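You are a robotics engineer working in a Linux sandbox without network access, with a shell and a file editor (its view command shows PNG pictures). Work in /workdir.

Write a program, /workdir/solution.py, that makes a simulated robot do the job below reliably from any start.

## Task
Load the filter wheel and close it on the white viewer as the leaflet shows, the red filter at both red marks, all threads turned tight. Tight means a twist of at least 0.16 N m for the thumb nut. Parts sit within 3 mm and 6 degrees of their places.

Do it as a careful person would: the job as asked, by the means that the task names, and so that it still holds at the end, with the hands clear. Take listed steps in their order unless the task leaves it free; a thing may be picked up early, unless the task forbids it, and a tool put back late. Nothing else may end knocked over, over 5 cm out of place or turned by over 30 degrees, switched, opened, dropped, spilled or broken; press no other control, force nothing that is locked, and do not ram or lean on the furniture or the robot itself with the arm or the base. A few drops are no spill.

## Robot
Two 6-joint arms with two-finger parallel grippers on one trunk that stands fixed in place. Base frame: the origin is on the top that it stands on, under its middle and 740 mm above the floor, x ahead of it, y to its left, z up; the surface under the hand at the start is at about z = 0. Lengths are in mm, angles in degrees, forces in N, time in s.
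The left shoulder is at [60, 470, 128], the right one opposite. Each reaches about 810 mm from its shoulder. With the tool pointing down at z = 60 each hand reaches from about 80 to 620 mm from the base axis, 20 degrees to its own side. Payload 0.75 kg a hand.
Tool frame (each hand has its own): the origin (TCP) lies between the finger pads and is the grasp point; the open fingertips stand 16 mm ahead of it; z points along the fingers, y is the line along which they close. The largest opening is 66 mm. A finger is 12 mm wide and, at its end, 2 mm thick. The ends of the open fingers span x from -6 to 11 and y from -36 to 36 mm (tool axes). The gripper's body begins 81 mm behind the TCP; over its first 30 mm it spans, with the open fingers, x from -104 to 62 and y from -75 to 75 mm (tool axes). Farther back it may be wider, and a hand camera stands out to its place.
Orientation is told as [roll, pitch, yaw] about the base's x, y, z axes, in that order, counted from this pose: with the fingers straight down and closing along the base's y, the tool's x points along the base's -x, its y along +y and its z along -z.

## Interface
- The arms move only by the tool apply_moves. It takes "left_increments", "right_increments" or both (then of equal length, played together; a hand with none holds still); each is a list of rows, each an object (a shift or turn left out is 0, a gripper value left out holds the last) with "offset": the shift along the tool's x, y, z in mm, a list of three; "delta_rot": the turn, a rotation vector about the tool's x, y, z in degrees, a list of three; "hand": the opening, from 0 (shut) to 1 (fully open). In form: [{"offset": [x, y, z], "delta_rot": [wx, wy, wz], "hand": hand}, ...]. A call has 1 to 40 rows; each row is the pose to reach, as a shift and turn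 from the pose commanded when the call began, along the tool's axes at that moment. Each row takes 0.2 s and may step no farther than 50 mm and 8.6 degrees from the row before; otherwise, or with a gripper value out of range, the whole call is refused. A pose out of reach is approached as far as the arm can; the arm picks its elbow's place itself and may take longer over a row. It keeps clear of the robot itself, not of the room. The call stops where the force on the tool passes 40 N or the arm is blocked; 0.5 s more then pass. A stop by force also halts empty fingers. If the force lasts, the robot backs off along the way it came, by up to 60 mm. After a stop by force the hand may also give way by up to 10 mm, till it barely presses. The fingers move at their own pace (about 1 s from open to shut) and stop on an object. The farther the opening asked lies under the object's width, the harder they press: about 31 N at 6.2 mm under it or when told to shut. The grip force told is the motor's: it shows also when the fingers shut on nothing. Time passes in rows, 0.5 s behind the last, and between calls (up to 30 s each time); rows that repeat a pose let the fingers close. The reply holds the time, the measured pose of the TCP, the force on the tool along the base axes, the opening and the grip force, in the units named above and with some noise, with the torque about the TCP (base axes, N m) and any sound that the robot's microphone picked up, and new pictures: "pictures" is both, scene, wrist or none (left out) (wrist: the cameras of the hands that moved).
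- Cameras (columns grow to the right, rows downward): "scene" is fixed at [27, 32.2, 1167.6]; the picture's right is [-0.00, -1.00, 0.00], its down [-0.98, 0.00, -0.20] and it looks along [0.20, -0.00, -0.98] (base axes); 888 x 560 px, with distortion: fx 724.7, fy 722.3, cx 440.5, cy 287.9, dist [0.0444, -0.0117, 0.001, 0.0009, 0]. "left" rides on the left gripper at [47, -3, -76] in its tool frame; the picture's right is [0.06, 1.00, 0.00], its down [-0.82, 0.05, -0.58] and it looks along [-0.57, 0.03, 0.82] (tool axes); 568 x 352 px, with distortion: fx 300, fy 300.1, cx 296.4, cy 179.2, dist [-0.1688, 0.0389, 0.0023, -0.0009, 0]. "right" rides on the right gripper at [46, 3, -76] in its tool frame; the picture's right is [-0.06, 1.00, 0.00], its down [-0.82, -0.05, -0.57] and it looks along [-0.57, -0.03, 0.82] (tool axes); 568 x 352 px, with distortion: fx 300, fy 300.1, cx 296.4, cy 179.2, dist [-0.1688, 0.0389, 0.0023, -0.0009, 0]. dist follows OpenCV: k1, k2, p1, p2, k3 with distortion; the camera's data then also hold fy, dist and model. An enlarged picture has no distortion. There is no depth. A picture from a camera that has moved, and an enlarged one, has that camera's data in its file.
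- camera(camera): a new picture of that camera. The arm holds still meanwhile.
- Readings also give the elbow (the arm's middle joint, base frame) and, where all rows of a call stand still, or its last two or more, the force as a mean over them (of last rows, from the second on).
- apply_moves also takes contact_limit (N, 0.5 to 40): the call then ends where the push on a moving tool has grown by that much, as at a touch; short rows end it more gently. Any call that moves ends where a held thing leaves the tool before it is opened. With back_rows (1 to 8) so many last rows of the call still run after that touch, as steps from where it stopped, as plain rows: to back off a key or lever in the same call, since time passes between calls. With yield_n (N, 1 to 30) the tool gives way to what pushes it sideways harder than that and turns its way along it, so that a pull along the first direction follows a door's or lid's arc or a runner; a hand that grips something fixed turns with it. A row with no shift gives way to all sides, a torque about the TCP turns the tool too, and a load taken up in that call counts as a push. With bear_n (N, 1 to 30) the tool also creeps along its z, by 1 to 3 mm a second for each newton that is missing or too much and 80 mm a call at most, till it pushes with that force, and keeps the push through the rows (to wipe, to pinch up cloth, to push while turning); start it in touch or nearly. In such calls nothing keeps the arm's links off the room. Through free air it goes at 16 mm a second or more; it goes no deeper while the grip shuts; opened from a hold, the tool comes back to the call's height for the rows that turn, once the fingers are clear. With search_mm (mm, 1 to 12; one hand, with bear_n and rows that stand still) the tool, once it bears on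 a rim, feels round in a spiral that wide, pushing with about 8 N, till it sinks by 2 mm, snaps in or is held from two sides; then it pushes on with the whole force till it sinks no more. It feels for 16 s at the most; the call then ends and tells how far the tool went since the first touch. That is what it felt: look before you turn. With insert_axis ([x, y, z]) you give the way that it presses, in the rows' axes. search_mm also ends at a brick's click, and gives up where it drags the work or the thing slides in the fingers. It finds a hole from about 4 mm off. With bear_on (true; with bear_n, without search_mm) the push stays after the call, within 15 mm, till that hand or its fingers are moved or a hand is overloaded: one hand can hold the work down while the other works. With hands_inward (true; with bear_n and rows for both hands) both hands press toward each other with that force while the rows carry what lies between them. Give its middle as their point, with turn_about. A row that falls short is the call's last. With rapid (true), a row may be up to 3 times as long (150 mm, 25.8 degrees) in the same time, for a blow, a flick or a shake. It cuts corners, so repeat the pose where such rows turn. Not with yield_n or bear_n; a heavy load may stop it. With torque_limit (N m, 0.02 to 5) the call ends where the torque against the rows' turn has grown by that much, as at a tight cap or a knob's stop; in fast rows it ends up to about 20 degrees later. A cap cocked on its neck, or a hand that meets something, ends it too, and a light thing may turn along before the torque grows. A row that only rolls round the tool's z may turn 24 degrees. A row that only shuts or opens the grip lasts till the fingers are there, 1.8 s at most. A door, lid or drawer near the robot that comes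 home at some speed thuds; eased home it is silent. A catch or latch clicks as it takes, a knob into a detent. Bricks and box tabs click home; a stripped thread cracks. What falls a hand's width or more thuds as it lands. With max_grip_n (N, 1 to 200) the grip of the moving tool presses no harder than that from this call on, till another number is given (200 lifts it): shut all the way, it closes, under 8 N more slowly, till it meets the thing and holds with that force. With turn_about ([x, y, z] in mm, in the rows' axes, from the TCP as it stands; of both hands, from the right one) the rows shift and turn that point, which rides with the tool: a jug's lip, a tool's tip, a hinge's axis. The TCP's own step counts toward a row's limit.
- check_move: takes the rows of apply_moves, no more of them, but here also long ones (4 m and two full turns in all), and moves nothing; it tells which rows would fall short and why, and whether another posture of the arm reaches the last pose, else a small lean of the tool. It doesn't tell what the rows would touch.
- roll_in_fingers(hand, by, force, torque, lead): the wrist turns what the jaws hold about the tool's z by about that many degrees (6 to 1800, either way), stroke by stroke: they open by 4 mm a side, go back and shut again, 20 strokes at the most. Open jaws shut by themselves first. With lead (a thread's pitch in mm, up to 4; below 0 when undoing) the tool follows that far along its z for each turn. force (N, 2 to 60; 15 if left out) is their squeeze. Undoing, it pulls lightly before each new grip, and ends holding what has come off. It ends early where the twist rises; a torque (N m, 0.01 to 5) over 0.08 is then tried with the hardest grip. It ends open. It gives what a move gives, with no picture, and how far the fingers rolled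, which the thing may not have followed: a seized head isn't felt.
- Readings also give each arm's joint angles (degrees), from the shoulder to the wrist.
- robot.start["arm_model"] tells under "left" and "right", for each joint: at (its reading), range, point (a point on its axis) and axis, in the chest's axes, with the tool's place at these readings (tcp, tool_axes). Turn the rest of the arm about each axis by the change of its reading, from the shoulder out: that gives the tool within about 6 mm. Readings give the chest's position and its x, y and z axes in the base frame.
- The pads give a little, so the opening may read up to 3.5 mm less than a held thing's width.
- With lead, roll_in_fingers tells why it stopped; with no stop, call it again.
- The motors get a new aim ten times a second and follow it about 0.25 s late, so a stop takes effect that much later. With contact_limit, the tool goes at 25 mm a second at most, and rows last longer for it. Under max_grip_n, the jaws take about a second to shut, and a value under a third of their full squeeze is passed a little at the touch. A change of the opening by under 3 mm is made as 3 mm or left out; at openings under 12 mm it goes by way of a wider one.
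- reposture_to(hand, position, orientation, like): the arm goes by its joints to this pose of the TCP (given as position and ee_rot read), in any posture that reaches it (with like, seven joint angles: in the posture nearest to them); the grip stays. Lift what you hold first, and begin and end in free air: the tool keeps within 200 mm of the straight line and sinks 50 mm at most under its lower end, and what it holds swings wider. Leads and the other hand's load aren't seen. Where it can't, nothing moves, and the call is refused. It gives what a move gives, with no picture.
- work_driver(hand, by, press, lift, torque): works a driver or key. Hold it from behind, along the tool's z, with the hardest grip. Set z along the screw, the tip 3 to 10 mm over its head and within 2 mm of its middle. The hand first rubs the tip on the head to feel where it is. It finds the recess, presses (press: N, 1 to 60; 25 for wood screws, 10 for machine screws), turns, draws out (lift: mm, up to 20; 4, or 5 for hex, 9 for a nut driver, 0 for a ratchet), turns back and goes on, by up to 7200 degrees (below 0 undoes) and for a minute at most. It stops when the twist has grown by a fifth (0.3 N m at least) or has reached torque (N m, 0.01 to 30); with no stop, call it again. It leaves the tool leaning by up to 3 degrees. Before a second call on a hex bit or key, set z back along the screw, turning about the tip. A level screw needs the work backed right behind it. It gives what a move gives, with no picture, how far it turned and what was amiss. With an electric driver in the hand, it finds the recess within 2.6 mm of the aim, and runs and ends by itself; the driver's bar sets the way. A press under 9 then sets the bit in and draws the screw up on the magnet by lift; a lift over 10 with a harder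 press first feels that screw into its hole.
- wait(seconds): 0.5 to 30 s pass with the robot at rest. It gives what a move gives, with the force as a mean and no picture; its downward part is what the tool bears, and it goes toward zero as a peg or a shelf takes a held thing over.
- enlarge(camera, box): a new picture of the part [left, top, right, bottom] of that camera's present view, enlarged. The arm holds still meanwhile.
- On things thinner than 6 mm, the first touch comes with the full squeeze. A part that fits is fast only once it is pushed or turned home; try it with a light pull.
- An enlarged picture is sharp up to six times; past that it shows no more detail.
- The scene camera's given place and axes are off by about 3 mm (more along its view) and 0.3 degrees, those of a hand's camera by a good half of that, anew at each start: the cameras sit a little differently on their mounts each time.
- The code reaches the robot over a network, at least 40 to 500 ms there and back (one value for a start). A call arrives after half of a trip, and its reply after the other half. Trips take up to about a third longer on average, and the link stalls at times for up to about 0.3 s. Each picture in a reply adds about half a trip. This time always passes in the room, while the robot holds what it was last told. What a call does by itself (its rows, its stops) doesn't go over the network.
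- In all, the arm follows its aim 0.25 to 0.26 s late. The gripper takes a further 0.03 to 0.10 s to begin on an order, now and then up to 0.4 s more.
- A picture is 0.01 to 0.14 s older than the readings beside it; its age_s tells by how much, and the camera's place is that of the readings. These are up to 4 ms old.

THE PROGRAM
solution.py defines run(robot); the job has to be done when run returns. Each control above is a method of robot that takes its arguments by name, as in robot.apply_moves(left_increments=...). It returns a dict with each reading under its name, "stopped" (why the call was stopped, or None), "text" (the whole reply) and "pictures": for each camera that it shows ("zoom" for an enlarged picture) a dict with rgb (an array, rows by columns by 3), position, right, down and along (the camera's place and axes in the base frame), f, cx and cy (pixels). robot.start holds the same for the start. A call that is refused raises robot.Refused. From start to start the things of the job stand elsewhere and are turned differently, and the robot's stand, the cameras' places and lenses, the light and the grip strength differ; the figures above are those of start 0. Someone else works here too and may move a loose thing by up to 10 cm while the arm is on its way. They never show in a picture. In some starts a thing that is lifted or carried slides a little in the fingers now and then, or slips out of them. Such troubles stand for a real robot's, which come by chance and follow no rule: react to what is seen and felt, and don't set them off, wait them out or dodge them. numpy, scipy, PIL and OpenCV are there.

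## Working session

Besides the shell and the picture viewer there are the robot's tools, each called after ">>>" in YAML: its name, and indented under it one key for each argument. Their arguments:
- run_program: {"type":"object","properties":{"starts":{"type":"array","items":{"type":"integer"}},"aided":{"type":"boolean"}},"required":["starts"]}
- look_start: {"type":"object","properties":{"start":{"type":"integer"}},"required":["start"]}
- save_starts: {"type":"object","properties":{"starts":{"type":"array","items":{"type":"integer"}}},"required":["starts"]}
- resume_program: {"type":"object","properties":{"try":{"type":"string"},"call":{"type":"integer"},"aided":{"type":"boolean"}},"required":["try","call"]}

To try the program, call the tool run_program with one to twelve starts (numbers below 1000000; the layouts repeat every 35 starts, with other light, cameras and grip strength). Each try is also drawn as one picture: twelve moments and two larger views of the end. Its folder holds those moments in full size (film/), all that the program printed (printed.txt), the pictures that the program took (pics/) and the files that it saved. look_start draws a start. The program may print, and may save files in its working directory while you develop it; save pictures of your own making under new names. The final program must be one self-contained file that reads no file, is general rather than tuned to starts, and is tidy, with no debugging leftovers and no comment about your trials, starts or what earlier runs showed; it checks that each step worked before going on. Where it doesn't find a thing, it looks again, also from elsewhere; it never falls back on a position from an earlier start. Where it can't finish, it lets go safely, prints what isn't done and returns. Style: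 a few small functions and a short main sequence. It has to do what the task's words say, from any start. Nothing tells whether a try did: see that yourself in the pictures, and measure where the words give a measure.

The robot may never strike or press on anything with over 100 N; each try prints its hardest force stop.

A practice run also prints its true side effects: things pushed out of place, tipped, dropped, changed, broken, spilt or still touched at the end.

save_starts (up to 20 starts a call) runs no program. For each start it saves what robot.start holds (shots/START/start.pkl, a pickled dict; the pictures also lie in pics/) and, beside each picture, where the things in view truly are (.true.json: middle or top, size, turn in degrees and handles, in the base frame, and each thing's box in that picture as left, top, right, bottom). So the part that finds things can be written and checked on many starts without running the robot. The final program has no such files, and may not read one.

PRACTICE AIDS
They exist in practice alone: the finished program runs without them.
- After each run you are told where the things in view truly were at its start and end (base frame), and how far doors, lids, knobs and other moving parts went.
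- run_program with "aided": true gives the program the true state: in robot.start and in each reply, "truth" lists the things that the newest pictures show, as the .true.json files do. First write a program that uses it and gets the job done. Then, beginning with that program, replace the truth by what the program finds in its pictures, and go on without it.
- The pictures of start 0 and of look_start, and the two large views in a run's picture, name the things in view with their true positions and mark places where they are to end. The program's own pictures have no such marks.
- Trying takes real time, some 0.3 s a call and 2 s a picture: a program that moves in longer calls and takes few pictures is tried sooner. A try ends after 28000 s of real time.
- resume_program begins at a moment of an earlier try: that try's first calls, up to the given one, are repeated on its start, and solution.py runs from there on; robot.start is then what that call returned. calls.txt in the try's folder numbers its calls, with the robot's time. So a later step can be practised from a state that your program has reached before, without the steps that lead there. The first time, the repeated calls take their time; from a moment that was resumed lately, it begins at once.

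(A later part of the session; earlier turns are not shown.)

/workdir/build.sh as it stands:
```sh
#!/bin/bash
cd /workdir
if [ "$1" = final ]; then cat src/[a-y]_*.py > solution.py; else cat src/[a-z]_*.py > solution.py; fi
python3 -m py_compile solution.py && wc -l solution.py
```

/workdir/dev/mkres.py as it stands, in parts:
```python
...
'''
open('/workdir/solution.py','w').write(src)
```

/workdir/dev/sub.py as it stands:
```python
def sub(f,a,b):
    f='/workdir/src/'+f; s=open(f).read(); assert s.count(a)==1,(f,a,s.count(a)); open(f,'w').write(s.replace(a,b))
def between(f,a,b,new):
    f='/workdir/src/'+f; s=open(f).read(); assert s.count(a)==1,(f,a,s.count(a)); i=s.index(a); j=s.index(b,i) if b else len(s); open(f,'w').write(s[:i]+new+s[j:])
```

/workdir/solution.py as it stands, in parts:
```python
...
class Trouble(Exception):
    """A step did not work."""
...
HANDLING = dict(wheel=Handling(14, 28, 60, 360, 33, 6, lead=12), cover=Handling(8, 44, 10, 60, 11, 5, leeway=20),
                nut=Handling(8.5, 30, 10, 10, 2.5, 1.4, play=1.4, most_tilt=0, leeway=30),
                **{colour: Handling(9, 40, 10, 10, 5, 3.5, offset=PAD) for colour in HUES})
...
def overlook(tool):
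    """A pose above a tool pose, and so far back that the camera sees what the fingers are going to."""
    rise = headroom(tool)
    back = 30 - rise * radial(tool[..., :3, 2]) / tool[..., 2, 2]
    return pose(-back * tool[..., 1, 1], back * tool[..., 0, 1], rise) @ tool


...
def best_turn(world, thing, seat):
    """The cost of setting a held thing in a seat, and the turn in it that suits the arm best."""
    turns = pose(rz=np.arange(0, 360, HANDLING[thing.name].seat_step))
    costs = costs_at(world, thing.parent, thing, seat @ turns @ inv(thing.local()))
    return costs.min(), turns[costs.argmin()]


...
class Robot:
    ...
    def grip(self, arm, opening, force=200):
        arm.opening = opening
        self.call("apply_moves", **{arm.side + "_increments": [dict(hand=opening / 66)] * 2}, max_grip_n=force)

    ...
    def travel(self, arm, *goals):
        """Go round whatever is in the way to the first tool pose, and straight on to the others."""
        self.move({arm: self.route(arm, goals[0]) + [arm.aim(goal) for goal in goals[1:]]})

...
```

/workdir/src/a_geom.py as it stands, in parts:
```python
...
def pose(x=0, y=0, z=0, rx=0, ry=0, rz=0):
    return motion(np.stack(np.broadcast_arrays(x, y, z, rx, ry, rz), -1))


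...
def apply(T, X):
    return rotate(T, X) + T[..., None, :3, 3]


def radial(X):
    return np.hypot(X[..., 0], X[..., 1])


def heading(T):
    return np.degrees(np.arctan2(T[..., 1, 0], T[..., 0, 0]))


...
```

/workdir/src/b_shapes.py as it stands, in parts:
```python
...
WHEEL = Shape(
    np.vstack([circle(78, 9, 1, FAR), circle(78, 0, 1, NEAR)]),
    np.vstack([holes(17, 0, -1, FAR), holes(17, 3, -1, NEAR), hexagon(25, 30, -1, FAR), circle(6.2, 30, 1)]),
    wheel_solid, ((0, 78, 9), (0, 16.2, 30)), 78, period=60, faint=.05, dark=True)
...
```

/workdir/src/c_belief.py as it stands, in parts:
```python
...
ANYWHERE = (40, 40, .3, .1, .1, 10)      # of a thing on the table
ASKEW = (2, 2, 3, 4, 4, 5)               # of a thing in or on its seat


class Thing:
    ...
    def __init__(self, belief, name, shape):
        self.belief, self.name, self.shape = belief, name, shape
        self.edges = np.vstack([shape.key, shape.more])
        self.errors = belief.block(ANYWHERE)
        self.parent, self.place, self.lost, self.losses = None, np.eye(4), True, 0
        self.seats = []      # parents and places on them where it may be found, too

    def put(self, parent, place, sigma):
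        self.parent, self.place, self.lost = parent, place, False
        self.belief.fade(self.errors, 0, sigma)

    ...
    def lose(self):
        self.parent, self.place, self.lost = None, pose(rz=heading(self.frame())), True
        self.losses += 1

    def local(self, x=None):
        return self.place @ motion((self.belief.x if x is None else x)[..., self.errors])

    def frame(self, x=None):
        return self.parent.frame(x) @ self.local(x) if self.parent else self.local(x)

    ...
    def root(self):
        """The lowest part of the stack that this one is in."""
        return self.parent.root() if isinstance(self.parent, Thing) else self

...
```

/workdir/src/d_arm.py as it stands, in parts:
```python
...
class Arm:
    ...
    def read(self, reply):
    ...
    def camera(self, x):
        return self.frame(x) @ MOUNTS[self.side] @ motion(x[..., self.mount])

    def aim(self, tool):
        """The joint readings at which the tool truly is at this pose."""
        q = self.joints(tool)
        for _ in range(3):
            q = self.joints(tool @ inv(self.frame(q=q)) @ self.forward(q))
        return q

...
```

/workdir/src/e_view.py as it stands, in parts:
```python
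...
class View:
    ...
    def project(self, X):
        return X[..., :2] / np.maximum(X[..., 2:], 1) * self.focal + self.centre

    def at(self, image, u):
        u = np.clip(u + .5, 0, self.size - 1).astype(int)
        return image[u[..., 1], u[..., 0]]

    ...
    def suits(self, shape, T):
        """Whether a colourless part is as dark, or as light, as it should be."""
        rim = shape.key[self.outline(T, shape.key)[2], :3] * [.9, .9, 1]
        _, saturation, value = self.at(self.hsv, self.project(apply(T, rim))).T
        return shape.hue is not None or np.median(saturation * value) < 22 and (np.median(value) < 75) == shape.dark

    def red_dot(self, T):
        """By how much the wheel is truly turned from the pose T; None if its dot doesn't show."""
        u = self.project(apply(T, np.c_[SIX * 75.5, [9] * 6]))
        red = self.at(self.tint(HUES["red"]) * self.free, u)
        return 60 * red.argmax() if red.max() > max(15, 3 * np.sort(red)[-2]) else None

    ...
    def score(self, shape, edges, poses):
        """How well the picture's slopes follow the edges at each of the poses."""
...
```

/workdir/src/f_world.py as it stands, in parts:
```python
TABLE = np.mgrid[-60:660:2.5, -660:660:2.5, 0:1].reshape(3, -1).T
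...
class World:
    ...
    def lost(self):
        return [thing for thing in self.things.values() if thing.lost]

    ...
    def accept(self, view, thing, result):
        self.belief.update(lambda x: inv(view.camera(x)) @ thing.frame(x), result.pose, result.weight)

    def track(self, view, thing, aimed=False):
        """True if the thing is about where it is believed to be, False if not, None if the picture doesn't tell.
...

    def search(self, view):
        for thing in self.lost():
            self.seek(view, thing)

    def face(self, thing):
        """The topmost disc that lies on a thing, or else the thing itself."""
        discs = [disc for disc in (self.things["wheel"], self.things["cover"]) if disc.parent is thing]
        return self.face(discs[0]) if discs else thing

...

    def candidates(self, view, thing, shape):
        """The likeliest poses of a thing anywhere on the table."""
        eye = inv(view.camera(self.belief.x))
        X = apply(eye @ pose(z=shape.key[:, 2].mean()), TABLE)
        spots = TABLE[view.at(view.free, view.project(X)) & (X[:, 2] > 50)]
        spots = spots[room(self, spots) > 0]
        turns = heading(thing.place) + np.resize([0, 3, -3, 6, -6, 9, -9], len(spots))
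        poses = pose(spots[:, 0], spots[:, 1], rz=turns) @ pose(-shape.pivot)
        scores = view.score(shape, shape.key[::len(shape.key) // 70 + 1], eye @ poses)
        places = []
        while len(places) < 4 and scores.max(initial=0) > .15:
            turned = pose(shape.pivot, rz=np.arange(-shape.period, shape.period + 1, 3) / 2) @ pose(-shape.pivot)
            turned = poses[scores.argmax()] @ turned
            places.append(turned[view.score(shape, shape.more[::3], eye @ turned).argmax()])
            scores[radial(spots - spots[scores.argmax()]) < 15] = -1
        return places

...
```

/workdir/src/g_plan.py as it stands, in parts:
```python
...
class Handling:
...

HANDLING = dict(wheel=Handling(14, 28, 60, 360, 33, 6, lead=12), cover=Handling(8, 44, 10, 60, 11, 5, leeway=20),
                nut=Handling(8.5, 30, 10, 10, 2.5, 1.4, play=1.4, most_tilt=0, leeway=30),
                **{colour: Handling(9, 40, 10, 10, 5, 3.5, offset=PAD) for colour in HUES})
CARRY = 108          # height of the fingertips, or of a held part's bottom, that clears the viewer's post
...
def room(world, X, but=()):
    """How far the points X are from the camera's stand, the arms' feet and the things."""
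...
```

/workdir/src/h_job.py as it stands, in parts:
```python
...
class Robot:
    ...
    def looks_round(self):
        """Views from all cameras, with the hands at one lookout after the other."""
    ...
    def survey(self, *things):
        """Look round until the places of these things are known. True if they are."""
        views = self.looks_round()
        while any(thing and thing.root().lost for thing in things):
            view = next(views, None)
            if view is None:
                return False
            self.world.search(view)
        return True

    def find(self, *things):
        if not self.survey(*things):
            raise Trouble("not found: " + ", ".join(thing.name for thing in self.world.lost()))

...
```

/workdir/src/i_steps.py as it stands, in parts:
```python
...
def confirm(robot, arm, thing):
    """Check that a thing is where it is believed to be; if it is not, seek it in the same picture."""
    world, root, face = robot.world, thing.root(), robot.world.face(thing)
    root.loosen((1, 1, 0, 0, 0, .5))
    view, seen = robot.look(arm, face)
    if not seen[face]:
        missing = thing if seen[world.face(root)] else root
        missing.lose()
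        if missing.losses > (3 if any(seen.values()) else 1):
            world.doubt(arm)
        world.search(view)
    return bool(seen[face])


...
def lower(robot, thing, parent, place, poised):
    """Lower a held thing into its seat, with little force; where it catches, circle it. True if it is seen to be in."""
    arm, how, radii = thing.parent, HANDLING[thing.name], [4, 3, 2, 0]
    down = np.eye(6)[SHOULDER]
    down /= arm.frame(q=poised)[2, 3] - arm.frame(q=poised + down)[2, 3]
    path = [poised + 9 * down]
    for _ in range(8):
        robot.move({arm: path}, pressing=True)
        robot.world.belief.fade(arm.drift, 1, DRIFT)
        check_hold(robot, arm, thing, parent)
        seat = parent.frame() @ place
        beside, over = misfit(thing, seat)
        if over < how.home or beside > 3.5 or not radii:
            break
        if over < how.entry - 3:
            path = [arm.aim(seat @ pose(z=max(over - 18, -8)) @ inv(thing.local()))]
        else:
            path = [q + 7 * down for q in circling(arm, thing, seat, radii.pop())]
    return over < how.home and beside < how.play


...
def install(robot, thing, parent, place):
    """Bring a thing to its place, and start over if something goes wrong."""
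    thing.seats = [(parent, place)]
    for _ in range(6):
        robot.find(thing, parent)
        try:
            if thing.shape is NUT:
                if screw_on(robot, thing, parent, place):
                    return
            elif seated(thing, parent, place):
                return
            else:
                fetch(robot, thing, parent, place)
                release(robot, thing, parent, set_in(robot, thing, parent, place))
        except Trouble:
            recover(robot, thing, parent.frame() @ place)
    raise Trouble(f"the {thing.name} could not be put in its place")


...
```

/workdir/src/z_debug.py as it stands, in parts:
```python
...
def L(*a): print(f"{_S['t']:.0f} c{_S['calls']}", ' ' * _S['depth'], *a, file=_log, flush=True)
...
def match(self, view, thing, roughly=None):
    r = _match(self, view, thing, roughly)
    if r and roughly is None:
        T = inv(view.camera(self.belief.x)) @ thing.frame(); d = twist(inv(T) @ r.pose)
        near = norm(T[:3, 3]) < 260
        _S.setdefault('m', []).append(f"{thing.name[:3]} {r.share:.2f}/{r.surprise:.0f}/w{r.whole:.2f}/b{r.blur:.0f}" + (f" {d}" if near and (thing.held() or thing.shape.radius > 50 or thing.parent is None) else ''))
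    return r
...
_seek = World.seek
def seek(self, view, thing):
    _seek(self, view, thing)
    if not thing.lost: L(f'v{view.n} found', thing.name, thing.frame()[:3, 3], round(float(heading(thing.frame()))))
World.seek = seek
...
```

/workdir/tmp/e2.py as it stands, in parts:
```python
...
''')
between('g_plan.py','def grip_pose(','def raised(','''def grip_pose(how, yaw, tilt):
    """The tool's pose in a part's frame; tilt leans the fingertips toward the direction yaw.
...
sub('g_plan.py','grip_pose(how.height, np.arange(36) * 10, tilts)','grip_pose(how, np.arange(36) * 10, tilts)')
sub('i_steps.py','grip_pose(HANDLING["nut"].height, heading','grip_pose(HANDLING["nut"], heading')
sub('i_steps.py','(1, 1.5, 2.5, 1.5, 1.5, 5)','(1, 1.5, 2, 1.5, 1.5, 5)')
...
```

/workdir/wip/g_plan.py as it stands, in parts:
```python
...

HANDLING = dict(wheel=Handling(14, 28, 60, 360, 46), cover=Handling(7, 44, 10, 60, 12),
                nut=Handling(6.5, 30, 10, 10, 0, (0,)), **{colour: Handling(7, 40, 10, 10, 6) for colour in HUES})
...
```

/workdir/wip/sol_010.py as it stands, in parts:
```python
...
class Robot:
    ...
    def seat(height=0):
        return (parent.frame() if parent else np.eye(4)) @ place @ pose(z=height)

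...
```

```bash
cd /workdir && awk '/> install wheel/{f=1} /> install blue/{f=0} f' runs/031_start106/log.txt | grep -vE " mv |settle|> (sight|clasp|approach|carry|let_go)|TEXT" | cut -c1-170 | sed -E 's/ +/ /g' | head -90
```

```text
75 c35 > install wheel viewer
75 c35 > seated wheel viewer
75 c35 < seated False
97 c38 v31 vie 0.99/3/w0.65/b6 [-1.3 -2.4 5.5 -0.6 -0. 0.2]
97 c38 < sight True
98 c40 v32 vie 0.97/1/w0.40/b2 [-0.2 0.4 -0.5 0.2 0. -0.3]
98 c40 < sight True
105 c42 v33 whe 0.96/5/w0.72/b3 [ 1.8 2.9 0.7 0.5 0. -0.1]
105 c42 < sight True
107 c44 v34 whe 0.95/1/w0.43/b3 [ 0.7 -0.3 0.2 0.2 -0.1 0. ]
109 c46 v35 whe 0.91/0/w0.37/b3 [-0.1 0. -0.3 0.1 -0.1 0. ]
109 c46 < approach True
109 c46 > pick_up left wheel
110 c47 width 27.8 q [ -49.7 23.7 105.1 24.7 50.5 -106.6]
112 c49 v36 whe 0.89/0/w0.35/b7 [ 0.8 -0.4 -0.2 0.1 0.1 -0.1]
121 c51 > line_up wheel viewer
121 c52 v37 whe 0.94/0/w0.37/b2 [ 0. 0.1 -0. 0. 0. -0. ] | vie 0.96/2/w0.08/b3 [-0.6 -0. 1.1 0. 0.1 0.2]
122 c54 v38 whe 0.96/0/w0.37/b2 [ 0. 0. -0. -0. 0. 0.] | vie 0.92/7/w0.08/b1 [ 0.1 0.1 -1.2 -0.1 -0.1 -0.2]
126 c58 v39 whe 0.98/0/w0.38/b2 [-0. -0. -0. 0. -0. -0.] | vie 0.93/1/w0.08/b1 [ 0.2 -0.1 -0.2 -0.1 -0.1 -0. ]
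129 c63 v40 whe 0.97/0/w0.38/b2 [-0. 0. -0. 0. -0. 0.] | vie 0.91/0/w0.07/b1 [ 0.2 -0.1 0. -0. -0. 0.1]
129 c63 < [ 0.7 -0.1 32.8 1.1 -0.3 -0.2] over 56.0
129 c63 > lower wheel viewer
131 c65 v41 whe 0.95/19/w0.36/b2 [ 0.4 0.9 0.2 2.4 -1.1 0.1] | whe 0.95/0/w0.36/b17 [ 0.4 0.9 0.2 2.4 -1.1 0.1] | vie 0.96/0/w0.09/b2 [ 0.2 0.1 -0.1 0. 0.1
131 c65 misfit wheel [ 0.5 37.2] [-0.1 -0.5 32.7 3.1 -1.1 -0.2]
131 c65 circle wheel 0
132 c67 v42 whe 0.95/7/w0.36/b2 [ 0.3 0.6 0.1 1.3 -0.7 0.1] | vie 0.94/0/w0.09/b2 [-0.2 -0.2 -0.1 -0. 0.1 0. ]
132 c67 misfit wheel [ 0.3 38.5] [-0.1 -0.3 32.5 4.2 -1.3 -0.2]
132 c67 circle wheel 2
135 c69 v43 whe 0.92/2/w0.35/b2 [ 0.2 0.3 0.1 0.7 -0.4 0. ] | vie 1.00/0/w0.11/b2 [ 0.1 0.1 -0.1 -0.1 0.1 0.1]
135 c69 misfit wheel [ 1. 33.6] [-0.1 1. 25.7 5.7 -1.4 -0.3]
135 c69 circle wheel 3
138 c71 v44 whe 0.92/1/w0.35/b2 [ 0.2 0.3 0.1 0.4 -0.3 0. ] | vie 1.00/0/w0.10/b2 [-0.3 0.3 -0. 0.1 0.1 -0.1]
138 c71 misfit wheel [ 0.8 33.7] [ 0. 0.8 25.3 6. -1.4 -0.4]
138 c71 circle wheel 4
141 c73 v45 whe 0.92/0/w0.34/b2 [ 0.1 0. 0.1 -0.2 -0. 0. ] | vie 1.00/0/w0.10/b3 [-0.2 -0.1 0. 0.1 0. -0.1]
141 c73 misfit wheel [ 0.9 33.2] [ 0. 0.9 24.9 5.9 -1.4 -0.5]
141 c73 < lower False
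144 c75 > line_up wheel viewer
144 c76 v46 whe 0.94/8/w0.36/b2 [-0.3 -0.6 -0. -1.6 0.8 -0. ] | vie 0.95/1/w0.07/b2 [ 0.1 -0.5 0.4 -0.1 -0.1 -0.1]
146 c78 v47 whe 0.98/0/w0.38/b2 [-0.1 -0.1 -0. -0.2 0.1 -0. ] | vie 1.00/1/w0.10/b1 [ 0.5 -0.1 -0.3 -0.1 -0.2 0.1]
149 c82 v48 whe 0.98/0/w0.38/b2 [-0. -0. -0. -0. 0. -0.] | vie 0.96/1/w0.09/b1 [-0.3 0. 0.1 0.1 0.1 -0. ]
153 c87 v49 whe 0.97/0/w0.38/b2 [-0. -0. -0. 0. -0. -0.] | vie 0.93/0/w0.08/b1 [-0.2 -0. -0.1 0. -0. -0. ]
157 c92 v50 whe 0.99/0/w0.38/b2 [ 0. -0. -0. -0. 0. -0.] | vie 0.95/0/w0.06/b1 [ 0.2 0. 0.1 -0. -0. 0. ]
159 c94 < [ 0.8 0.6 32.6 1.5 -0.4 -0.3] over 51.3
159 c94 > lower wheel viewer
160 c96 v51 whe 0.95/1/w0.36/b2 [ 0.1 0.2 0.1 0.4 -0.1 0. ] | vie 0.98/0/w0.08/b3 [ 0.1 0.4 0. -0. 0.1 0. ]
160 c96 misfit wheel [ 1.3 35.8] [ 0.7 -1.1 33.8 1.5 -0.3 0. ]
160 c96 circle wheel 0
162 c98 v52 whe 0.94/0/w0.36/b2 [ 0. 0. 0. 0. -0. 0.] | vie 0.98/0/w0.08/b2 [ 0. -0. -0.1 -0. 0. 0. ]
162 c98 misfit wheel [ 0.8 35.7] [-0.7 -0.4 33.3 1.7 0.1 -0.1]
162 c98 circle wheel 2
165 c100 v53 whe 0.98/30/w0.35/b2 [ 0.6 1.1 0.1 2.9 -1.6 -0. ] | whe 0.98/1/w0.35/b17 [ 0.6 1.1 0.1 2.9 -1.6 -0. ] | vie 0.98/0/w0.08/b2 [-0.1 -0.1 0.3 -0.1 0.
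165 c100 misfit wheel [ 0.3 39.3] [-0.2 0.1 33. 4.5 -1.2 -0.2]
165 c100 circle wheel 3
168 c102 v54 whe 0.52/13/w0.17/b2 [ 0.5 1. 0.1 1. -0.8 -0.1] | whe 1.00/1/w0.34/b18 [ 0.9 1.6 0.1 4.1 -2.5 -0.1] | vie 0.98/0/w0.08/b2 [ 0.1 0.1 -0.2 -0. 0.
168 c102 misfit wheel [ 0.6 42.6] [ 0. 0.6 29.7 8.7 -3.9 -0.3]
168 c102 circle wheel 4
171 c104 v55 whe 1.00/7/w0.34/b2 [ 0.3 0.6 0. 1.4 -0.6 0.1] | vie 1.00/0/w0.08/b2 [-0.1 0.1 0.1 0. 0.1 0. ]
171 c104 misfit wheel [ 0.6 43.5] [ 0.1 0.6 28.9 9.9 -4.5 0.1]
171 c104 < lower False
174 c106 > line_up wheel viewer
174 c107 v56 whe 0.98/0/w0.34/b2 [ 0. 0.1 0. 0.1 -0.1 -0. ] | vie 1.00/1/w0.09/b2 [ 0.1 -0.1 0.6 -0. 0. 0.2]
175 c109 v57 whe 0.98/0/w0.34/b2 [ 0. 0. 0. 0. -0. -0.] | vie 1.00/0/w0.09/b1 [ 0. -0. -0.1 -0.1 -0. -0. ]
178 c113 v58 whe 0.97/0/w0.33/b2 [ 0. 0. 0. -0.1 0. 0. ] | vie 0.90/1/w0.09/b1 [-0.1 -0.6 0.1 -0.1 -0.2 -0.1]
182 c118 v59 whe 0.98/0/w0.34/b2 [ 0. -0. -0. 0.1 -0. -0. ] | vie 0.97/0/w0.11/b1 [-0.1 0.2 -0. 0. 0.1 -0. ]
187 c123 v60 whe 0.98/0/w0.34/b2 [ 0. -0. -0. 0. -0. 0.] | vie 0.98/0/w0.10/b1 [-0.1 -0.1 0.1 -0. -0. -0. ]
191 c127 < [-2.1 0.4 33.2 1.4 0.4 -0.5] over 51.5
191 c127 > lower wheel viewer
192 c129 v61 whe 0.99/0/w0.34/b2 [ 0.1 0.1 0.1 0.3 -0.2 0. ] | vie 0.98/0/w0.10/b2 [-0.1 -0.2 -0.1 -0. -0. -0. ]
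192 c129 misfit wheel [ 5.8 47. ] [ 0.4 -5.8 46.6 -0.1 0.3 -0. ]
192 c129 < lower False
195 c131 > line_up wheel viewer
195 c132 v62 whe 0.98/0/w0.34/b2 [ 0. 0. 0. 0.1 -0. -0. ] | vie 0.98/0/w0.11/b1 [ 0.1 0. 0.1 -0. 0. 0. ]
196 c134 v63 whe 0.97/0/w0.33/b2 [ 0. 0. 0. -0. -0. 0.] | vie 0.97/0/w0.11/b1 [-0.2 -0. 0. 0. 0. -0. ]
199 c138 v64 whe 0.97/0/w0.33/b2 [ 0. 0. 0. 0. -0. -0.] | vie 0.97/1/w0.11/b1 [ 0.3 0.1 -0.1 -0. 0. 0.1]
200 c139 < [ 0.1 -0.6 33.1 1. -0. -0.1] over 52.4
200 c139 > lower wheel viewer
201 c141 v65 whe 0.97/0/w0.33/b2 [-0. 0. 0. 0. -0. -0.]
201 c141 misfit wheel [ 0.4 36.1] [ 0.1 -0.4 35.1 0.7 -0.2 -0. ]
201 c141 circle wheel 0
203 c143 v66 whe 0.98/0/w0.34/b2 [-0. 0. 0. -0. -0. -0.]
203 c143 misfit wheel [ 0.4 35.6] [-0.3 -0.1 34.6 0.8 -0.1 -0.1]
203 c143 circle wheel 2
206 c145 v67 whe 0.98/1/w0.34/b2 [ 0.1 0.2 0. 0.6 -0.3 0. ]
206 c145 misfit wheel [ 1.6 36.2] [-1.1 1.2 34. 1.6 -0.3 -0.4]
206 c145 circle wheel 3
209 c147 v68 whe 0.98/2/w0.34/b2 [ 0.2 0.3 0.1 0.7 -0.4 0. ]
209 c147 misfit wheel [ 1.4 36.6] [-1.3 -0.2 33.8 1.9 -0.9 -0.3]
209 c147 circle wheel 4
212 c149 v69 whe 0.97/0/w0.33/b2 [ 0. 0.1 0. 0.1 -0.1 0. ]
```

```bash
cd /workdir && cat > dev/an24.py <<'EOF'
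import re,glob,sys,numpy as np
for part in sys.argv[1].split(','):
  for run in sys.argv[2:]:
    out=[]
    for d in sorted(glob.glob(f'/workdir/runs/{run}_start*')):
        s=''; on=False
        for l in open(d+'/log.txt'):
            m=re.search(r'> lower (\w+)',l)
            if m: on=(m[1]==part or part=='filter' and m[1] not in('wheel','cover','nut')); n=0
            if on and 'misfit' in l: n+=1
            if on and '< lower' in l: s+=f"{n}{'' if 'True' in l else 'x'}"; on=False
            if on and 'TROUBLE' in l: s+=f"{n}T"; on=False
        out.append(d.split('start')[1]+':'+s)
    print(part,run,' '.join(out))
EOF
python3 dev/an24.py wheel,cover,nut,filter 024 026 028 031
```

```text
wheel 024 57:3 58:3 59:6 60:3 61:5 62:4 63:2 64:5 82:5 83:3 85:6 88:5x4
wheel 026 65:5 66:4 67:6 68:5 69:4 70:5 71:6 72:2 74:3 75:3 78:5x5 92:3
wheel 028 100:2 67:6 69:5 72:2 74:4 93:5 94:2 95:3 96:5x4 97:3 98:3 99:2
wheel 031 101:4 102:5 103:5 104:2 105:3 106:5x5x1x5x5x5x5x5x2 107:6 108:5 109:5 110:3 111:2 112:2
cover 024 57:5x3 58:2 59:1 60:2 61:2 62:3 63:2 64:2 82:3 83:1 85:3 88:4
cover 026 65:4 66:3 67:2 68:4 69:2 70:2 71:2 72:2 74: 75:3 78:3 92:1
cover 028 100:2 67:1 69:5x2 72:2 74:2 93:2 94:2 95:1 96:5 97:1 98:2 99:4
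cover 031 101:2 102:2 103:2 104:1 105:3 106:2 107:1 108:5 109:2 110:3 111:1 112:3
nut 024 57:2 58:2 59:1 60:1 61:1 62:1 63:0T1 64:1 82:1 83:1 85:3 88:2
nut 026 65:1 66:1 67:1 68:1 69:1 70:1 71:1 72:2 74: 75:1 78:1 92:1
nut 028 100:1 67:1 69:1 72:1 74:1 93:2 94:1 95:1 96:1 97:1 98:1 99:1
nut 031 101:1 102:1 103:1 104:5 105:1 106:5x5 107:3 108:1x1 109:1 110:1 111:1 112:1
filter 024 57:111311 58:113111 59:121111 60:111111 61:511111 62:111111 63:221111 64:211111 82:211111 83:111111 85:511211 88:111111
filter 026 65:214111 66:131311 67:311111 68:111111 69:11115x5x5x5x11 70:411111 71:113112 72:231131 74:1 75:111111 78:111111 92:112131
filter 028 100:131111 67:111111 69:111121 72:311111 74:111121 93:1111211 94:13115x10T1 95:111112 96:111111 97:111131 98:1111111 99:311113
filter 031 101:112221 102:11111 103:131111 104:111112 105:311113 106:431325 107:111111 108:111111 109:111112 110:111113 111:2111111 112:111112
```

```bash
cd /workdir && awk '/> install wheel/{f=1} /> install blue/{f=0} f' runs/031_start106/log.txt | grep -E "misfit|< lower|width|recover|waystation|found|< \[" | cut -c1-120 | sed -E 's/ +/ /g; s/misfit wheel//' | tail -n +23 | paste -sd'|' | fold -w 3000; sed -n '/^129 c63/,/^141 c73/p' runs/031_start106/log.txt | grep " mv " | cut -c1-150
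```

```text
209 c147  [ 1.4 36.6] [-1.3 -0.2 33.8 1.9 -0.9 -0.3]|212 c149  [ 2.3 37.9] [-2.3 0.3 34.8 2.1 -0.9 -0.7]|212 c149 < lower False|213 c150 > recover wheel|214 c151 > waystation wheel|247 c169 width 27.8 q [-25.1 19.3 111.9 -3.5 26. 5.8]|260 c181 < [-0.2 0.5 32.9 1.5 -0.1 0.1] over 53.9|261 c183  [ 0.5 33. ] [ 0.4 0.2 31.3 1.3 0.1 0.1]|262 c185  [ 1.6 34.1] [ 0.6 -1.4 32.6 1.1 0.1 0.1]|265 c187  [ 0.6 34.5] [ 0.6 -0.3 31.5 2.2 0.3 -0. ]|268 c189  [ 1.7 36.7] [ 1.4 -0.9 32. 3.3 1.1 0.1]|271 c191  [ 0.4 41.2] [ 0.4 -0.1 29.9 7.3 3.8 -0.1]|271 c191 < lower False|284 c206 < [-0.4 0.3 32.8 1.5 0. 0.1] over 58.3|285 c208  [ 0.9 35.1] [-0.8 0.1 33.3 1.3 0.2 -0. ]|286 c210  [ 0.8 34.2] [-0.7 0.2 32.3 1.3 0.4 -0. ]|289 c212  [ 0.6 33.7] [-0.3 0.5 31.4 1.5 0.9 -0.1]|292 c214  [ 0.4 33.5] [-0.3 0.3 30.3 1.8 1.5 -0.1]|295 c216  [ 0.6 37.5] [-0.3 0.6 29.3 4.8 3.7 -0.2]|295 c216 < lower False|301 c222 < [-0.3 -0. 32.9 1. 0.1 0.3] over 52.8|302 c224  [ 0.8 34.6] [-0.8 -0.1 33.4 0.8 0.3 0.4]|303 c226  [ 0.8 34.3] [-0.4 0.7 32.8 1.1 0.2 0.4]|306 c228  [ 0.9 35.5] [-0.6 0.6 32.6 1.9 0.9 0.4]|309 c230  [ 0.4 35.8] [-0.1 0.4 31.4 2.7 1.7 0.4]|312 c232  [ 0.8 42.6] [-0.4 0.7 31.3 6.9 4.7 0.4]|312 c232 < lower False|326 c248 < [-0.2 0.8 32.8 1.5 -0.1 0.6] over 52.7|327 c250  [ 1.1 35.6] [-0.8 0.7 33.3 1.7 0.3 0.7]|329 c252  [ 1.1 35.5] [-1. -0.6 33.2 1.6 0.4 0.4]|332 c254  [ 0.6 33.5] [-0.4 0.4 30.3 2.2 0.6 0.4]|334 c256  [ 0.4 35.1] [-0.4 0.2 29.4 3.7 1.9 0.3]|338 c258  [ 0.8 36.8] [-0.7 0.4 27.6 5.9 3.4 0.2]|338 c258 < lower False|339 c259 > recover wheel|341 c260 > waystation wheel|378 c279 width 27.8 q [-31.1 20.9 109.7 17.9 30.7 -45.8]|389 c287 < [-0.5 -0.1 33.2 1.1 0.2 -0.2] over 58.4|390 c289  [ 0.5 24.4] [ 0. 0.5 21.9 1.8 0.3 -0.3]|391 c291  [0.1 1. ] [-0.1 0. 0.7 0.2 -0. -0.3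]|391 c291 < lower True|396 c295  [0.3 1. ] [-0.1 0.3 0.9 0. -0.1 -0.4]
131 c64    mv l [0.0, 3.04, 0.0, 0.0, 0.0, 0.0] miss [-0.02, -0.59, -0.39, -0.2, 0.09, 0.12] F [-7.6, 12.6, 8.3]
132 c66    mv l [0.04, 0.66, 0.0, -0.08, 0.13, 0.06] miss [0.14, -0.53, -0.1, -0.54, -0.12, 0.15] F [-7.2, 11.7, 6.4]
135 c68    mv l [0.03, 0.66, 0.0, -0.04, 0.07, 0.04] miss [0.08, 0.13, -0.25, -0.21, 0.27, 0.07] F [-1.9, 2.2, 1.0]
138 c70    mv l [-0.06, 0.66, 0.0, 0.15, -0.26, -0.09] miss [0.16, -0.5, -0.18, -0.5, 0.39, 0.31] F [-6.7, 11.9, 4.5]
141 c72    mv l [-0.06, 0.66, 0.0, 0.13, -0.22, -0.08] miss [0.1, -0.36, -0.51, -0.27, 0.65, 0.21] F [-4.1, 7.7, 8.0]
```

```bash
cd /workdir && cat > /tmp/e1.py <<'EOF'
exec(open('/workdir/dev/sub.py').read())
sub('g_plan.py',"cover=Handling(8, 44","cover=Handling(7, 44")
sub('g_plan.py',"Handling(9, 40, 10, 10, 5, 3.5","Handling(6.5, 40, 10, 10, 5, 3.5")
sub('i_steps.py',"""        if over < how.entry - 3:
            path = [arm.aim(seat @ pose(z=max(over - 18, -8)) @ inv(thing.local()))]""",
"""        height = (inv(seat) @ thing.frame())[2, 3]
        if height < how.entry - 3:
            path = [arm.aim(seat @ pose(z=max(height - 15, -8)) @ inv(thing.local()))]""")
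sub('c_belief.py',"""ASKEW = (2, 2, 3, 4, 4, 5)               # of a thing in or on its seat
""","""ASKEW = (2, 2, 3, 4, 4, 5)               # of a thing in or on its seat
FALLEN = (20, 20, 8, 12, 12, 10)         # of a thing that has fallen onto others
""")
sub('f_world.py',"""    def search(self, view):
        for thing in self.lost():
            self.seek(view, thing)""","""    def search(self, view, fallen):
        for thing in self.lost():
            self.seek(view, thing, fallen)""")
between('f_world.py',"    def candidates(self","        scores = view.score(shape, shape.key[::",'''    def candidates(self, view, thing, shape, spots):
        """The likeliest poses of a thing at any of these spots."""
        eye = inv(view.camera(self.belief.x))
        X = apply(eye @ pose(z=shape.key[:, 2].mean()), spots)
        spots = spots[view.at(view.free, view.project(X)) & (X[:, 2] > 50)]
        spots = spots[(room(self, spots) > 0) | (spots[:, 2] > 0)]
        turns = heading(thing.place) + np.resize([0, 3, -3, 6, -6, 9, -9], len(spots))
        poses = pose(*spots.T, rz=turns) @ pose(-shape.pivot)
''')
between('f_world.py',"    def seek(self","",'''    def guesses(self, view, thing, marks, fallen):
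        """Where a lost thing may be: on the table, in its seat, or fallen onto what it belongs on."""
        guesses = [(None, place, ANYWHERE) for place in self.candidates(view, thing, marks, TABLE)]
        if thing.seat and not thing.seat[0].root().lost:
            guesses.append((*thing.seat, ASKEW))
            top = self.face(thing.seat[0])
            spots = TABLE[radial(TABLE - top.frame()[:3, 3]) < 110] + [0, 0, top.frame()[2, 3] + top.shape.blocks[0][2]]
            for place in self.candidates(view, thing, marks, spots) if fallen else ():
                guesses.append((top, inv(top.frame()) @ place, FALLEN))
        return guesses

    def seek(self, view, thing, fallen):
        """Look for a lost thing in a picture."""
        last, marks, results = thing.place, self.marks(thing), []
        size, least = 2 + thing.shape.radius / 25, .45 if marks is thing.shape else .3
        for guess in self.guesses(view, thing, marks, fallen):
            thing.put(*guess)
            result = self.match(view, thing, (size, size, 99, 99, 99, 4))
            if result and result.share > .68 and result.whole > least and result.score > .3 and result.surprise < 25:
                turn = view.red_dot(result.pose) if thing.shape is WHEEL else 0
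                if turn is not None and view.suits(thing.shape, result.pose):
                    results.append((result.whole * result.score, len(results), guess, turn, result))
        if not results:
            thing.parent, thing.place, thing.lost = None, last, True
            return
        *_, (parent, place, sigma), turn, result = max(results)
        thing.put(parent, place, sigma)
        self.accept(view, thing, result)
        if turn:
            thing.put(parent, thing.local() @ pose(rz=turn), sigma)
            self.track(view, thing)
''')
sub('c_belief.py',"""        self.seats = []      # parents and places on them where it may be found, too""","""        self.seat = None     # the parent and the place on it that it is being brought to""")
sub('i_steps.py',"thing.seats = [(parent, place)]","thing.seat = parent, place")
sub('i_steps.py',"""        missing.lose()
        if missing.losses""","""        fallen = missing.parent is not None
        missing.lose()
        if missing.losses""")
sub('i_steps.py',"world.search(view)","world.search(view, fallen)")
between('h_job.py',"        views = self.looks_round()","    def find(",'''        views = enumerate(self.looks_round())
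        while any(thing and thing.root().lost for thing in things):
            number, view = next(views, (0, None))
            if view is None:
                return False
            self.world.search(view, fallen=number > 10)
        return True

''')
sub('z_debug.py',"""def seek(self, view, thing):
    _seek(self, view, thing)
    if not thing.lost: L(f'v{view.n} found', thing.name, thing.frame()[:3, 3], round(float(heading(thing.frame()))))""",
"""def seek(self, view, thing, fallen):
    _seek(self, view, thing, fallen)
    if not thing.lost: L(f'v{view.n} found', thing.name, thing.frame()[:3, 3], round(float(heading(thing.frame()))), *(['on', thing.parent.name, 'tilt', round(float(np.degrees(np.arccos(thing.frame()[2, 2]))))] if thing.parent else []))""")
EOF
python3 /tmp/e1.py && grep -n "seats\|\.search(\|\.seek(" src/*.py dev/*.py | grep -v "^dev/an\|^dev/t[0-9]" ; cat src/a_geom.py | sed -n 1,64p
```

```text
src/f_world.py:80:            self.seek(view, thing, fallen)
src/h_job.py:132:            self.world.search(view, fallen=number > 10)
src/i_steps.py:16:        world.search(view, fallen)
"""Load the filter wheel on the white viewer and close it, as the leaflet shows.

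Models of the parts are fitted to the edges in the pictures. A Kalman filter
keeps the parts' poses together with the errors of the arms and cameras, and
the arms are steered by it. Lengths are in mm, angles in degrees.
"""
from dataclasses import dataclass, replace
from typing import Callable

import cv2
import numpy as np
from numpy.linalg import inv, norm
from scipy.ndimage import gaussian_filter1d
from scipy.spatial.transform import Rotation


class Trouble(Exception):
    """A step did not work."""


# ------------------------------------------------------------- rigid motions

def motion(d):
    """4 x 4 poses from shifts and rotation vectors, given as (..., 6)."""
    d = np.array(d, float)
    T = np.zeros(d.shape[:-1] + (4, 4))
    turns = Rotation.from_rotvec(d[..., 3:].reshape(-1, 3), degrees=True)
    T[..., :3, :3] = turns.as_matrix().reshape(d.shape[:-1] + (3, 3))
    T[..., :3, 3] = d[..., :3]
    T[..., 3, 3] = 1
    return T


def pose(x=0, y=0, z=0, rx=0, ry=0, rz=0):
    return motion(np.stack(np.broadcast_arrays(x, y, z, rx, ry, rz), -1))


def twist(T):
    """The inverse of motion()."""
    turns = Rotation.from_matrix(T[..., :3, :3].reshape(-1, 3, 3)).as_rotvec(degrees=True)
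    return np.concatenate([T[..., :3, 3], turns.reshape(T.shape[:-2] + (3,))], -1)


def rotate(T, X):
    return X @ np.swapaxes(T[..., :3, :3], -1, -2)


def apply(T, X):
    return rotate(T, X) + T[..., None, :3, 3]


def radial(X):
    return np.hypot(X[..., 0], X[..., 1])


def heading(T):
    return np.degrees(np.arctan2(T[..., 1, 0], T[..., 0, 0]))


def wrap(angle, period=360):
    return (angle + period / 2) % period - period / 2


DOWN = pose(ry=180)
```

```bash
cd /workdir && cat > dev/tail_drop.py <<'EOF'

# ---- drop test
_rng = np.random.default_rng(int(time.time() * 1000) % 100000); _dropped = set(); WHICH = %s
_set_in = set_in
def set_in(robot, thing, parent, place):
    if thing.name not in _dropped and thing.name in WHICH:
        _dropped.add(thing.name); arm = thing.parent
        turn = best_turn(robot.world, thing, parent.frame() @ place)[1]
        tool = parent.frame() @ place @ turn @ inv(thing.local())
        goal = pose(*_rng.uniform(-20, 20, 2)) @ overlook(tool)
        robot.travel(arm, goal); L('DROPPING', thing.name, (inv(parent.frame()) @ thing.frame())[:3, 3])
        robot.grip(arm, HANDLING[thing.name].width + 6); robot.grip(arm, 0)
        r = robot.robot.camera(camera='scene'); v = robot.world.things['viewer'].frame()
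        for t in r.get('truth', []):
            if thing.name in t['name'].split() and (thing.name != 'wheel' or 'cover' not in t['name']): L('LANDED', thing.name, apply(inv(v), np.array([t['centre']], float))[0], 'tilt', t.get('tilt'))
        raise Trouble('test drop')
    return _set_in(robot, thing, parent, place)
_install = install
def install(robot, thing, parent, place):
    try: _install(robot, thing, parent, place); L('RESULT ok', thing.name)
    except Trouble as e:
        L('RESULT FAILED', thing.name, e)
        if thing.shape.hue is None: raise
        thing.put(None, pose(900), ANYWHERE)
_steps = steps
def steps(robot): return list(_steps(robot))[:%d]
EOF
mkdrop() { ./build.sh >/dev/null; python3 - "$1" "$2" <<'EOF'
import sys
open('/workdir/solution.py','a').write(open('/workdir/dev/tail_drop.py').read().replace('= %s','= '+sys.argv[1]).replace('[:%d]','[:'+sys.argv[2]+']'))
EOF
python3 -m py_compile solution.py; }; declare -f mkdrop > dev/mkdrop.sh; mkdrop "list(HUES)" 7; tail -25 solution.py | head -5; grep -n "TRUTH" solution.py | cut -c1-80
```

```text
# ---- drop test
_rng = np.random.default_rng(int(time.time() * 1000) % 100000); _dropped = set(); WHICH = list(HUES)
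_set_in = set_in
def set_in(robot, thing, parent, place):
    if thing.name not in _dropped and thing.name in WHICH:
1403:    if r.get('truth'): L('TRUTH', ' | '.join(f"{t['name'][:9]} {t['centre']
```

>>> run_program:
  starts: [103,104,106,108]
  aided: true

```text
start 103: the program ran to its end; ended at 649 s after 428 calls; force stops 0; side effects: none; picture: runs/032_start103/film.png
truly, at the start (base frame, mm): filter viewer middle [373.0, -9.0, 44.0], turned 89.0 degrees; filter wheel middle [271.0, 224.0, 15.0], turned -86.0 degrees; red filter middle [273.0, -466.0, 8.0], turned -19.0 degrees; yellow filter middle [136.0, 342.0, 8.0], turned 43.0 degrees; blue filter middle [474.0, 273.0, 8.0], turned -166.0 degrees; orange filter middle [539.0, -436.0, 8.0], turned -38.0 degrees; green filter middle [155.0, -169.0, 8.0], turned -8.0 degrees; purple filter middle [234.0, -330.0, 8.0], turned -125.0 degrees; wheel cover middle [404.0, -212.0, 8.0], turned 176.0 degrees; thumb nut middle [466.0, 145.0, 9.0], turned -15.0 degrees; leaflet middle [614.0, -50.0, 133.0], turned -90.0 degrees
truly, at the end (base frame, mm): filter viewer middle [373.0, -9.0, 44.0], turned 89.0 degrees; filter wheel middle [373.0, -9.0, 57.0], turned 94.0 degrees; red filter middle [425.0, -5.0, 53.0], turned -9.0 degrees; yellow filter middle [396.0, 38.0, 53.0], turned -4.0 degrees; blue filter middle [344.0, 34.0, 53.0], turned -67.0 degrees; orange filter middle [321.0, -12.0, 53.0], turned -177.0 degrees; green filter middle [350.0, -56.0, 53.0], turned 38.0 degrees; purple filter middle [402.0, -52.0, 53.0], turned 57.0 degrees; wheel cover middle [404.0, -212.0, 8.0], turned 176.0 degrees; thumb nut middle [466.0, 145.0, 9.0], turned -15.0 degrees

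start 104: the program ran to its end; ended at 596 s after 363 calls; force stops 0; side effects: none; picture: runs/032_start104/film.png
truly, at the start (base frame, mm): filter viewer middle [351.0, -35.0, 44.0], turned 102.0 degrees; filter wheel middle [343.0, 186.0, 15.0], turned -165.0 degrees; red filter middle [260.0, -479.0, 8.0], turned 79.0 degrees; yellow filter middle [109.0, 292.0, 8.0], turned -29.0 degrees; blue filter middle [185.0, 271.0, 8.0], turned 175.0 degrees; orange filter middle [324.0, -486.0, 8.0], turned 13.0 degrees; green filter middle [140.0, -70.0, 8.0], turned 145.0 degrees; purple filter middle [256.0, -362.0, 8.0], turned -142.0 degrees; wheel cover middle [394.0, -305.0, 8.0], turned -103.0 degrees; thumb nut middle [211.0, 172.0, 9.0], turned -101.0 degrees; leaflet middle [585.0, 50.0, 133.0], turned -87.0 degrees
truly, at the end (base frame, mm): filter viewer middle [351.0, -35.0, 44.0], turned 102.0 degrees; filter wheel middle [351.0, -35.0, 57.0], turned 98.0 degrees; red filter middle [403.0, -29.0, 53.0], turned 76.0 degrees; yellow filter middle [371.0, 13.0, 53.0], turned -61.0 degrees; blue filter middle [320.0, 6.0, 53.0], turned 137.0 degrees; orange filter middle [300.0, -42.0, 53.0], turned 61.0 degrees; green filter middle [332.0, -83.0, 53.0], turned -81.0 degrees; purple filter middle [383.0, -77.0, 53.0], turned 16.0 degrees; wheel cover middle [394.0, -305.0, 8.0], turned -103.0 degrees; thumb nut middle [211.0, 172.0, 9.0], turned -101.0 degrees

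start 106: the program ran to its end; ended at 584 s after 373 calls; force stops 0; side effects: none; picture: runs/032_start106/film.png
truly, at the start (base frame, mm): filter viewer middle [377.0, -48.0, 44.0], turned 121.0 degrees; filter wheel middle [356.0, 241.0, 15.0], turned -110.0 degrees; red filter middle [227.0, -416.0, 8.0], turned -169.0 degrees; yellow filter middle [120.0, 249.0, 8.0], turned -6.0 degrees; blue filter middle [398.0, 461.0, 8.0], turned 18.0 degrees; orange filter middle [380.0, -481.0, 8.0], turned 12.0 degrees; green filter middle [58.0, -80.0, 8.0], turned -168.0 degrees; purple filter middle [172.0, -287.0, 8.0], turned 2.0 degrees; wheel cover middle [383.0, -323.0, 8.0], turned -85.0 degrees; thumb nut middle [224.0, -213.0, 9.0], turned 164.0 degrees; leaflet middle [614.0, -50.0, 133.0], turned -90.0 degrees
truly, at the end (base frame, mm): filter viewer middle [377.0, -48.0, 44.0], turned 121.0 degrees; filter wheel middle [377.0, -48.0, 57.0], turned 122.0 degrees; red filter middle [421.0, -20.0, 53.0], turned -88.0 degrees; yellow filter middle [375.0, 4.0, 53.0], turned -88.0 degrees; blue filter middle [331.0, -24.0, 53.0], turned 40.0 degrees; orange filter middle [333.0, -75.0, 53.0], turned 122.0 degrees; green filter middle [379.0, -100.0, 53.0], turned 42.0 degrees; purple filter middle [423.0, -72.0, 53.0], turned 71.0 degrees; wheel cover middle [383.0, -323.0, 8.0], turned -85.0 degrees; thumb nut middle [224.0, -213.0, 9.0], turned 163.0 degrees

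start 108: the program ran to its end; ended at 660 s after 471 calls; force stops 0; side effects: none; picture: runs/032_start108/film.png
truly, at the start (base frame, mm): filter viewer middle [287.0, 33.0, 44.0], turned -171.0 degrees; filter wheel middle [360.0, 278.0, 15.0], turned 74.0 degrees; red filter middle [168.0, -357.0, 8.0], turned 127.0 degrees; yellow filter middle [249.0, 418.0, 8.0], turned -95.0 degrees; blue filter middle [365.0, 427.0, 8.0], turned 155.0 degrees; orange filter middle [364.0, -366.0, 8.0], turned -129.0 degrees; green filter middle [152.0, -119.0, 8.0], turned -77.0 degrees; purple filter middle [66.0, -216.0, 8.0], turned 27.0 degrees; wheel cover middle [363.0, -188.0, 8.0], turned 72.0 degrees; thumb nut middle [428.0, 79.0, 9.0], turned 77.0 degrees; leaflet middle [604.0, 42.0, 133.0], turned -88.0 degrees
truly, at the end (base frame, mm): filter viewer middle [287.0, 33.0, 44.0], turned -171.0 degrees; filter wheel middle [287.0, 33.0, 57.0], turned -169.0 degrees; red filter middle [277.0, 84.0, 53.0], turned 137.0 degrees; yellow filter middle [238.0, 50.0, 53.0], turned 170.0 degrees; blue filter middle [248.0, -1.0, 53.0], turned 126.0 degrees; orange filter middle [296.0, -18.0, 53.0], turned -100.0 degrees; green filter middle [326.0, -165.0, 11.0], turned 113.0 degrees; purple filter middle [326.0, 67.0, 53.0], turned 53.0 degrees; wheel cover middle [363.0, -188.0, 8.0], turned 72.0 degrees; thumb nut middle [428.0, 79.0, 9.0], turned 77.0 degrees; large lens cell middle [390.0, -860.0, 10.0], turned -90.0 degrees; aperture ring middle [270.0, -880.0, 9.0], turned -90.0 degrees
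```

```bash
cd /workdir && for d in runs/032*; do echo "== $d"; awk '/> install/{f=1} f' $d/log.txt | grep -E "LANDED|found|RESULT FAIL|DOUBT|TROUBLE|STOPPED|(lower|approach|sight|release|line_up) False" | sed -E 's/ +/ /g; s/^([0-9]+) c[0-9]+/\1/' | cut -c1-75 | paste -sd'|'; done; python3 dev/an24.py wheel,filter 032
```

```text
== runs/032_start103
46 < approach False|56 v8 found wheel [359.5 218.8 -0. ] -175|135 LANDED blue [-43.3 140.2 8.2] tilt 180|143 v29 found blue [325.2 125.3 0. ] -37|205 LANDED yellow [30.4 60.9 59.2] tilt 0|213 v49 found yellow [398.9 39.6 43.2] 58 on wheel tilt 5|276 LANDED red [ 27.6 -44. 56.1] tilt 155|303 v75 found red [390.1 -58.3 51.3] 50 on wheel tilt 9|354 LANDED purple [ 38.8 -143.1 11. ] tilt 180|380 v100 found purple [ 367.9 -123.1 52.5] 48 on wheel tilt 12|388 < sight False|412 v113 found purple [ 369.1 -124.6 51.3] 39 on wheel tilt 3|420 < sight False|444 v126 found purple [ 369.2 -124.8 51.3] 44 on wheel tilt 3|453 DOUBT right|453 < sight False|477 v140 found purple [ 369. -124.8 50.3] 34 on wheel tilt 1|534 LANDED green [ -12.5 -121. 8.3] tilt 180|542 v155 found green [ 349.8 -132.7 0. ] -68|600 LANDED orange [-152.6 -24.3 8.8] tilt 180|608 v170 found orange [211.6 -31.8 -0. ] 7
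== runs/032_start104
98 LANDED blue [-46.7 59.3 59.1] tilt 0|108 v26 found blue [316.8 -2.5 38.7] 132 on wheel tilt 3|183 < lower False|236 LANDED yellow [ 44.5 136.9 8.1] tilt 0|245 v52 found yellow [378. 99.7 -0. ] -25|307 LANDED red [ 22.1 -39.9 56.2] tilt 30|336 v78 found red [389.7 -73.3 48.4] 27 on wheel tilt 28|404 LANDED purple [ -11.2 -131.1 8.5] tilt 180|412 v94 found purple [ 377.3 -170.7 -0. ] 57|476 LANDED green [ -24.2 -154.1 8.5] tilt 180|485 v108 found green [ 367.6 -195. -0. ] -25|540 LANDED orange [-152.4 -10.9 8.2] tilt 180|549 v121 found orange [214.5 -77.8 -0. ] 55
== runs/032_start106
167 LANDED blue [ 30.6 146.8 8.6] tilt 180|176 v51 found blue [323.7 96.8 -0. ] -96|234 LANDED yellow [136.8 248.5 8.6] tilt 180|242 v66 found yellow [358.8 240.2 -0. ] 95|305 LANDED red [54.7 0.1 56.7] tilt 160|333 v91 found red [419. -13.2 50.8] -166 on wheel tilt 5|397 LANDED purple [ 0.4 -147.8 9. ] tilt 180|405 v107 found purple [ 450. -170.1 0. ] 12|466 LANDED green [-281.1 -73.3 8.8] tilt 0|473 v123 found green [ 170.8 -254.7 -0. ] -107|527 LANDED orange [-56.6 -14.2 59.7] tilt 0|535 v142 found orange [328.1 -78.4 54. ] -148 on wheel tilt 8
== runs/032_start108
103 LANDED blue [-4.6 49.3 59.3] tilt 0|128 v48 found blue [252.6 21.2 51.6] -82 on wheel tilt 0|219 LANDED yellow [37.1 49.1 59.4] tilt 0|227 v74 found yellow [249.6 54.8 41.9] 161 on wheel tilt 2|298 LANDED red [-15.2 36.8 65.5] tilt 23|324 v107 found red [262.4 1.8 51.7] -100 on wheel tilt 20|403 LANDED purple [-47.8 3.1 56.7] tilt 30|430 v141 found purple [297.3 -18.9 53.5] -100 on wheel tilt 23|496 LANDED green [-200.2 -7.9 12.1] tilt 180|572 TROUBLE not found: green|572 RESULT FAILED green not found: green|590 LANDED orange [-62.8 1.5 59.9] tilt 0|616 v221 found orange [303.4 -34.4 50.2] 61 on wheel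 tilt 0
wheel 032 103:6 104:6 106:5 108:3
filter 032 103:421111 104:5x111111 106:112211 108:111111
```

```bash
cd /workdir && grep -nE "> pick_up|LANDED" runs/032_start103/log.txt | head -8 | cut -c1-80; awk '/LANDED blue/{f=1} f&&/ v[0-9]+ /{print $3,$4,$5; n++} n>9{exit}' runs/032_start103/log.txt | paste -sd' '; awk '/> install blue/{f=1} f&&/ v[0-9]+ /{print $3,$4,$5; n++} n>4{exit}' runs/032_start103/log.txt | paste -sd' '
```

```text
91:80 c28   > pick_up left wheel
201:125 c67   > pick_up left blue
216:135 c74   LANDED blue [-43.3 140.2   8.2] tilt 180
247:156 c84   > pick_up left blue
349:194 c119   > pick_up left yellow
364:205 c126   LANDED yellow [30.4 60.9 59.2] tilt 0
402:232 c139   > pick_up left yellow
486:264 c167   > pick_up right red
v29 whe 0.99/1/w0.82/b0 v29 found blue v30 blu 0.88/0/w0.87/b3 v31 blu 0.92/1/w0.91/b3 v32 blu 0.96/1/w0.96/b3 v33 blu 0.97/0/w0.75/b5 v34 whe 0.95/1/w0.41/b2 v35 blu 0.97/0/w0.76/b1 v36 blu 0.94/0/w0.75/b1 v37 blu 0.95/0/w0.75/b1
v25 blu 0.89/1/w0.86/b3 v26 blu 0.94/3/w0.94/b3 v27 blu 0.95/0/w0.95/b3 v28 blu 0.95/0/w0.75/b5 v29 whe 0.99/1/w0.82/b0
```

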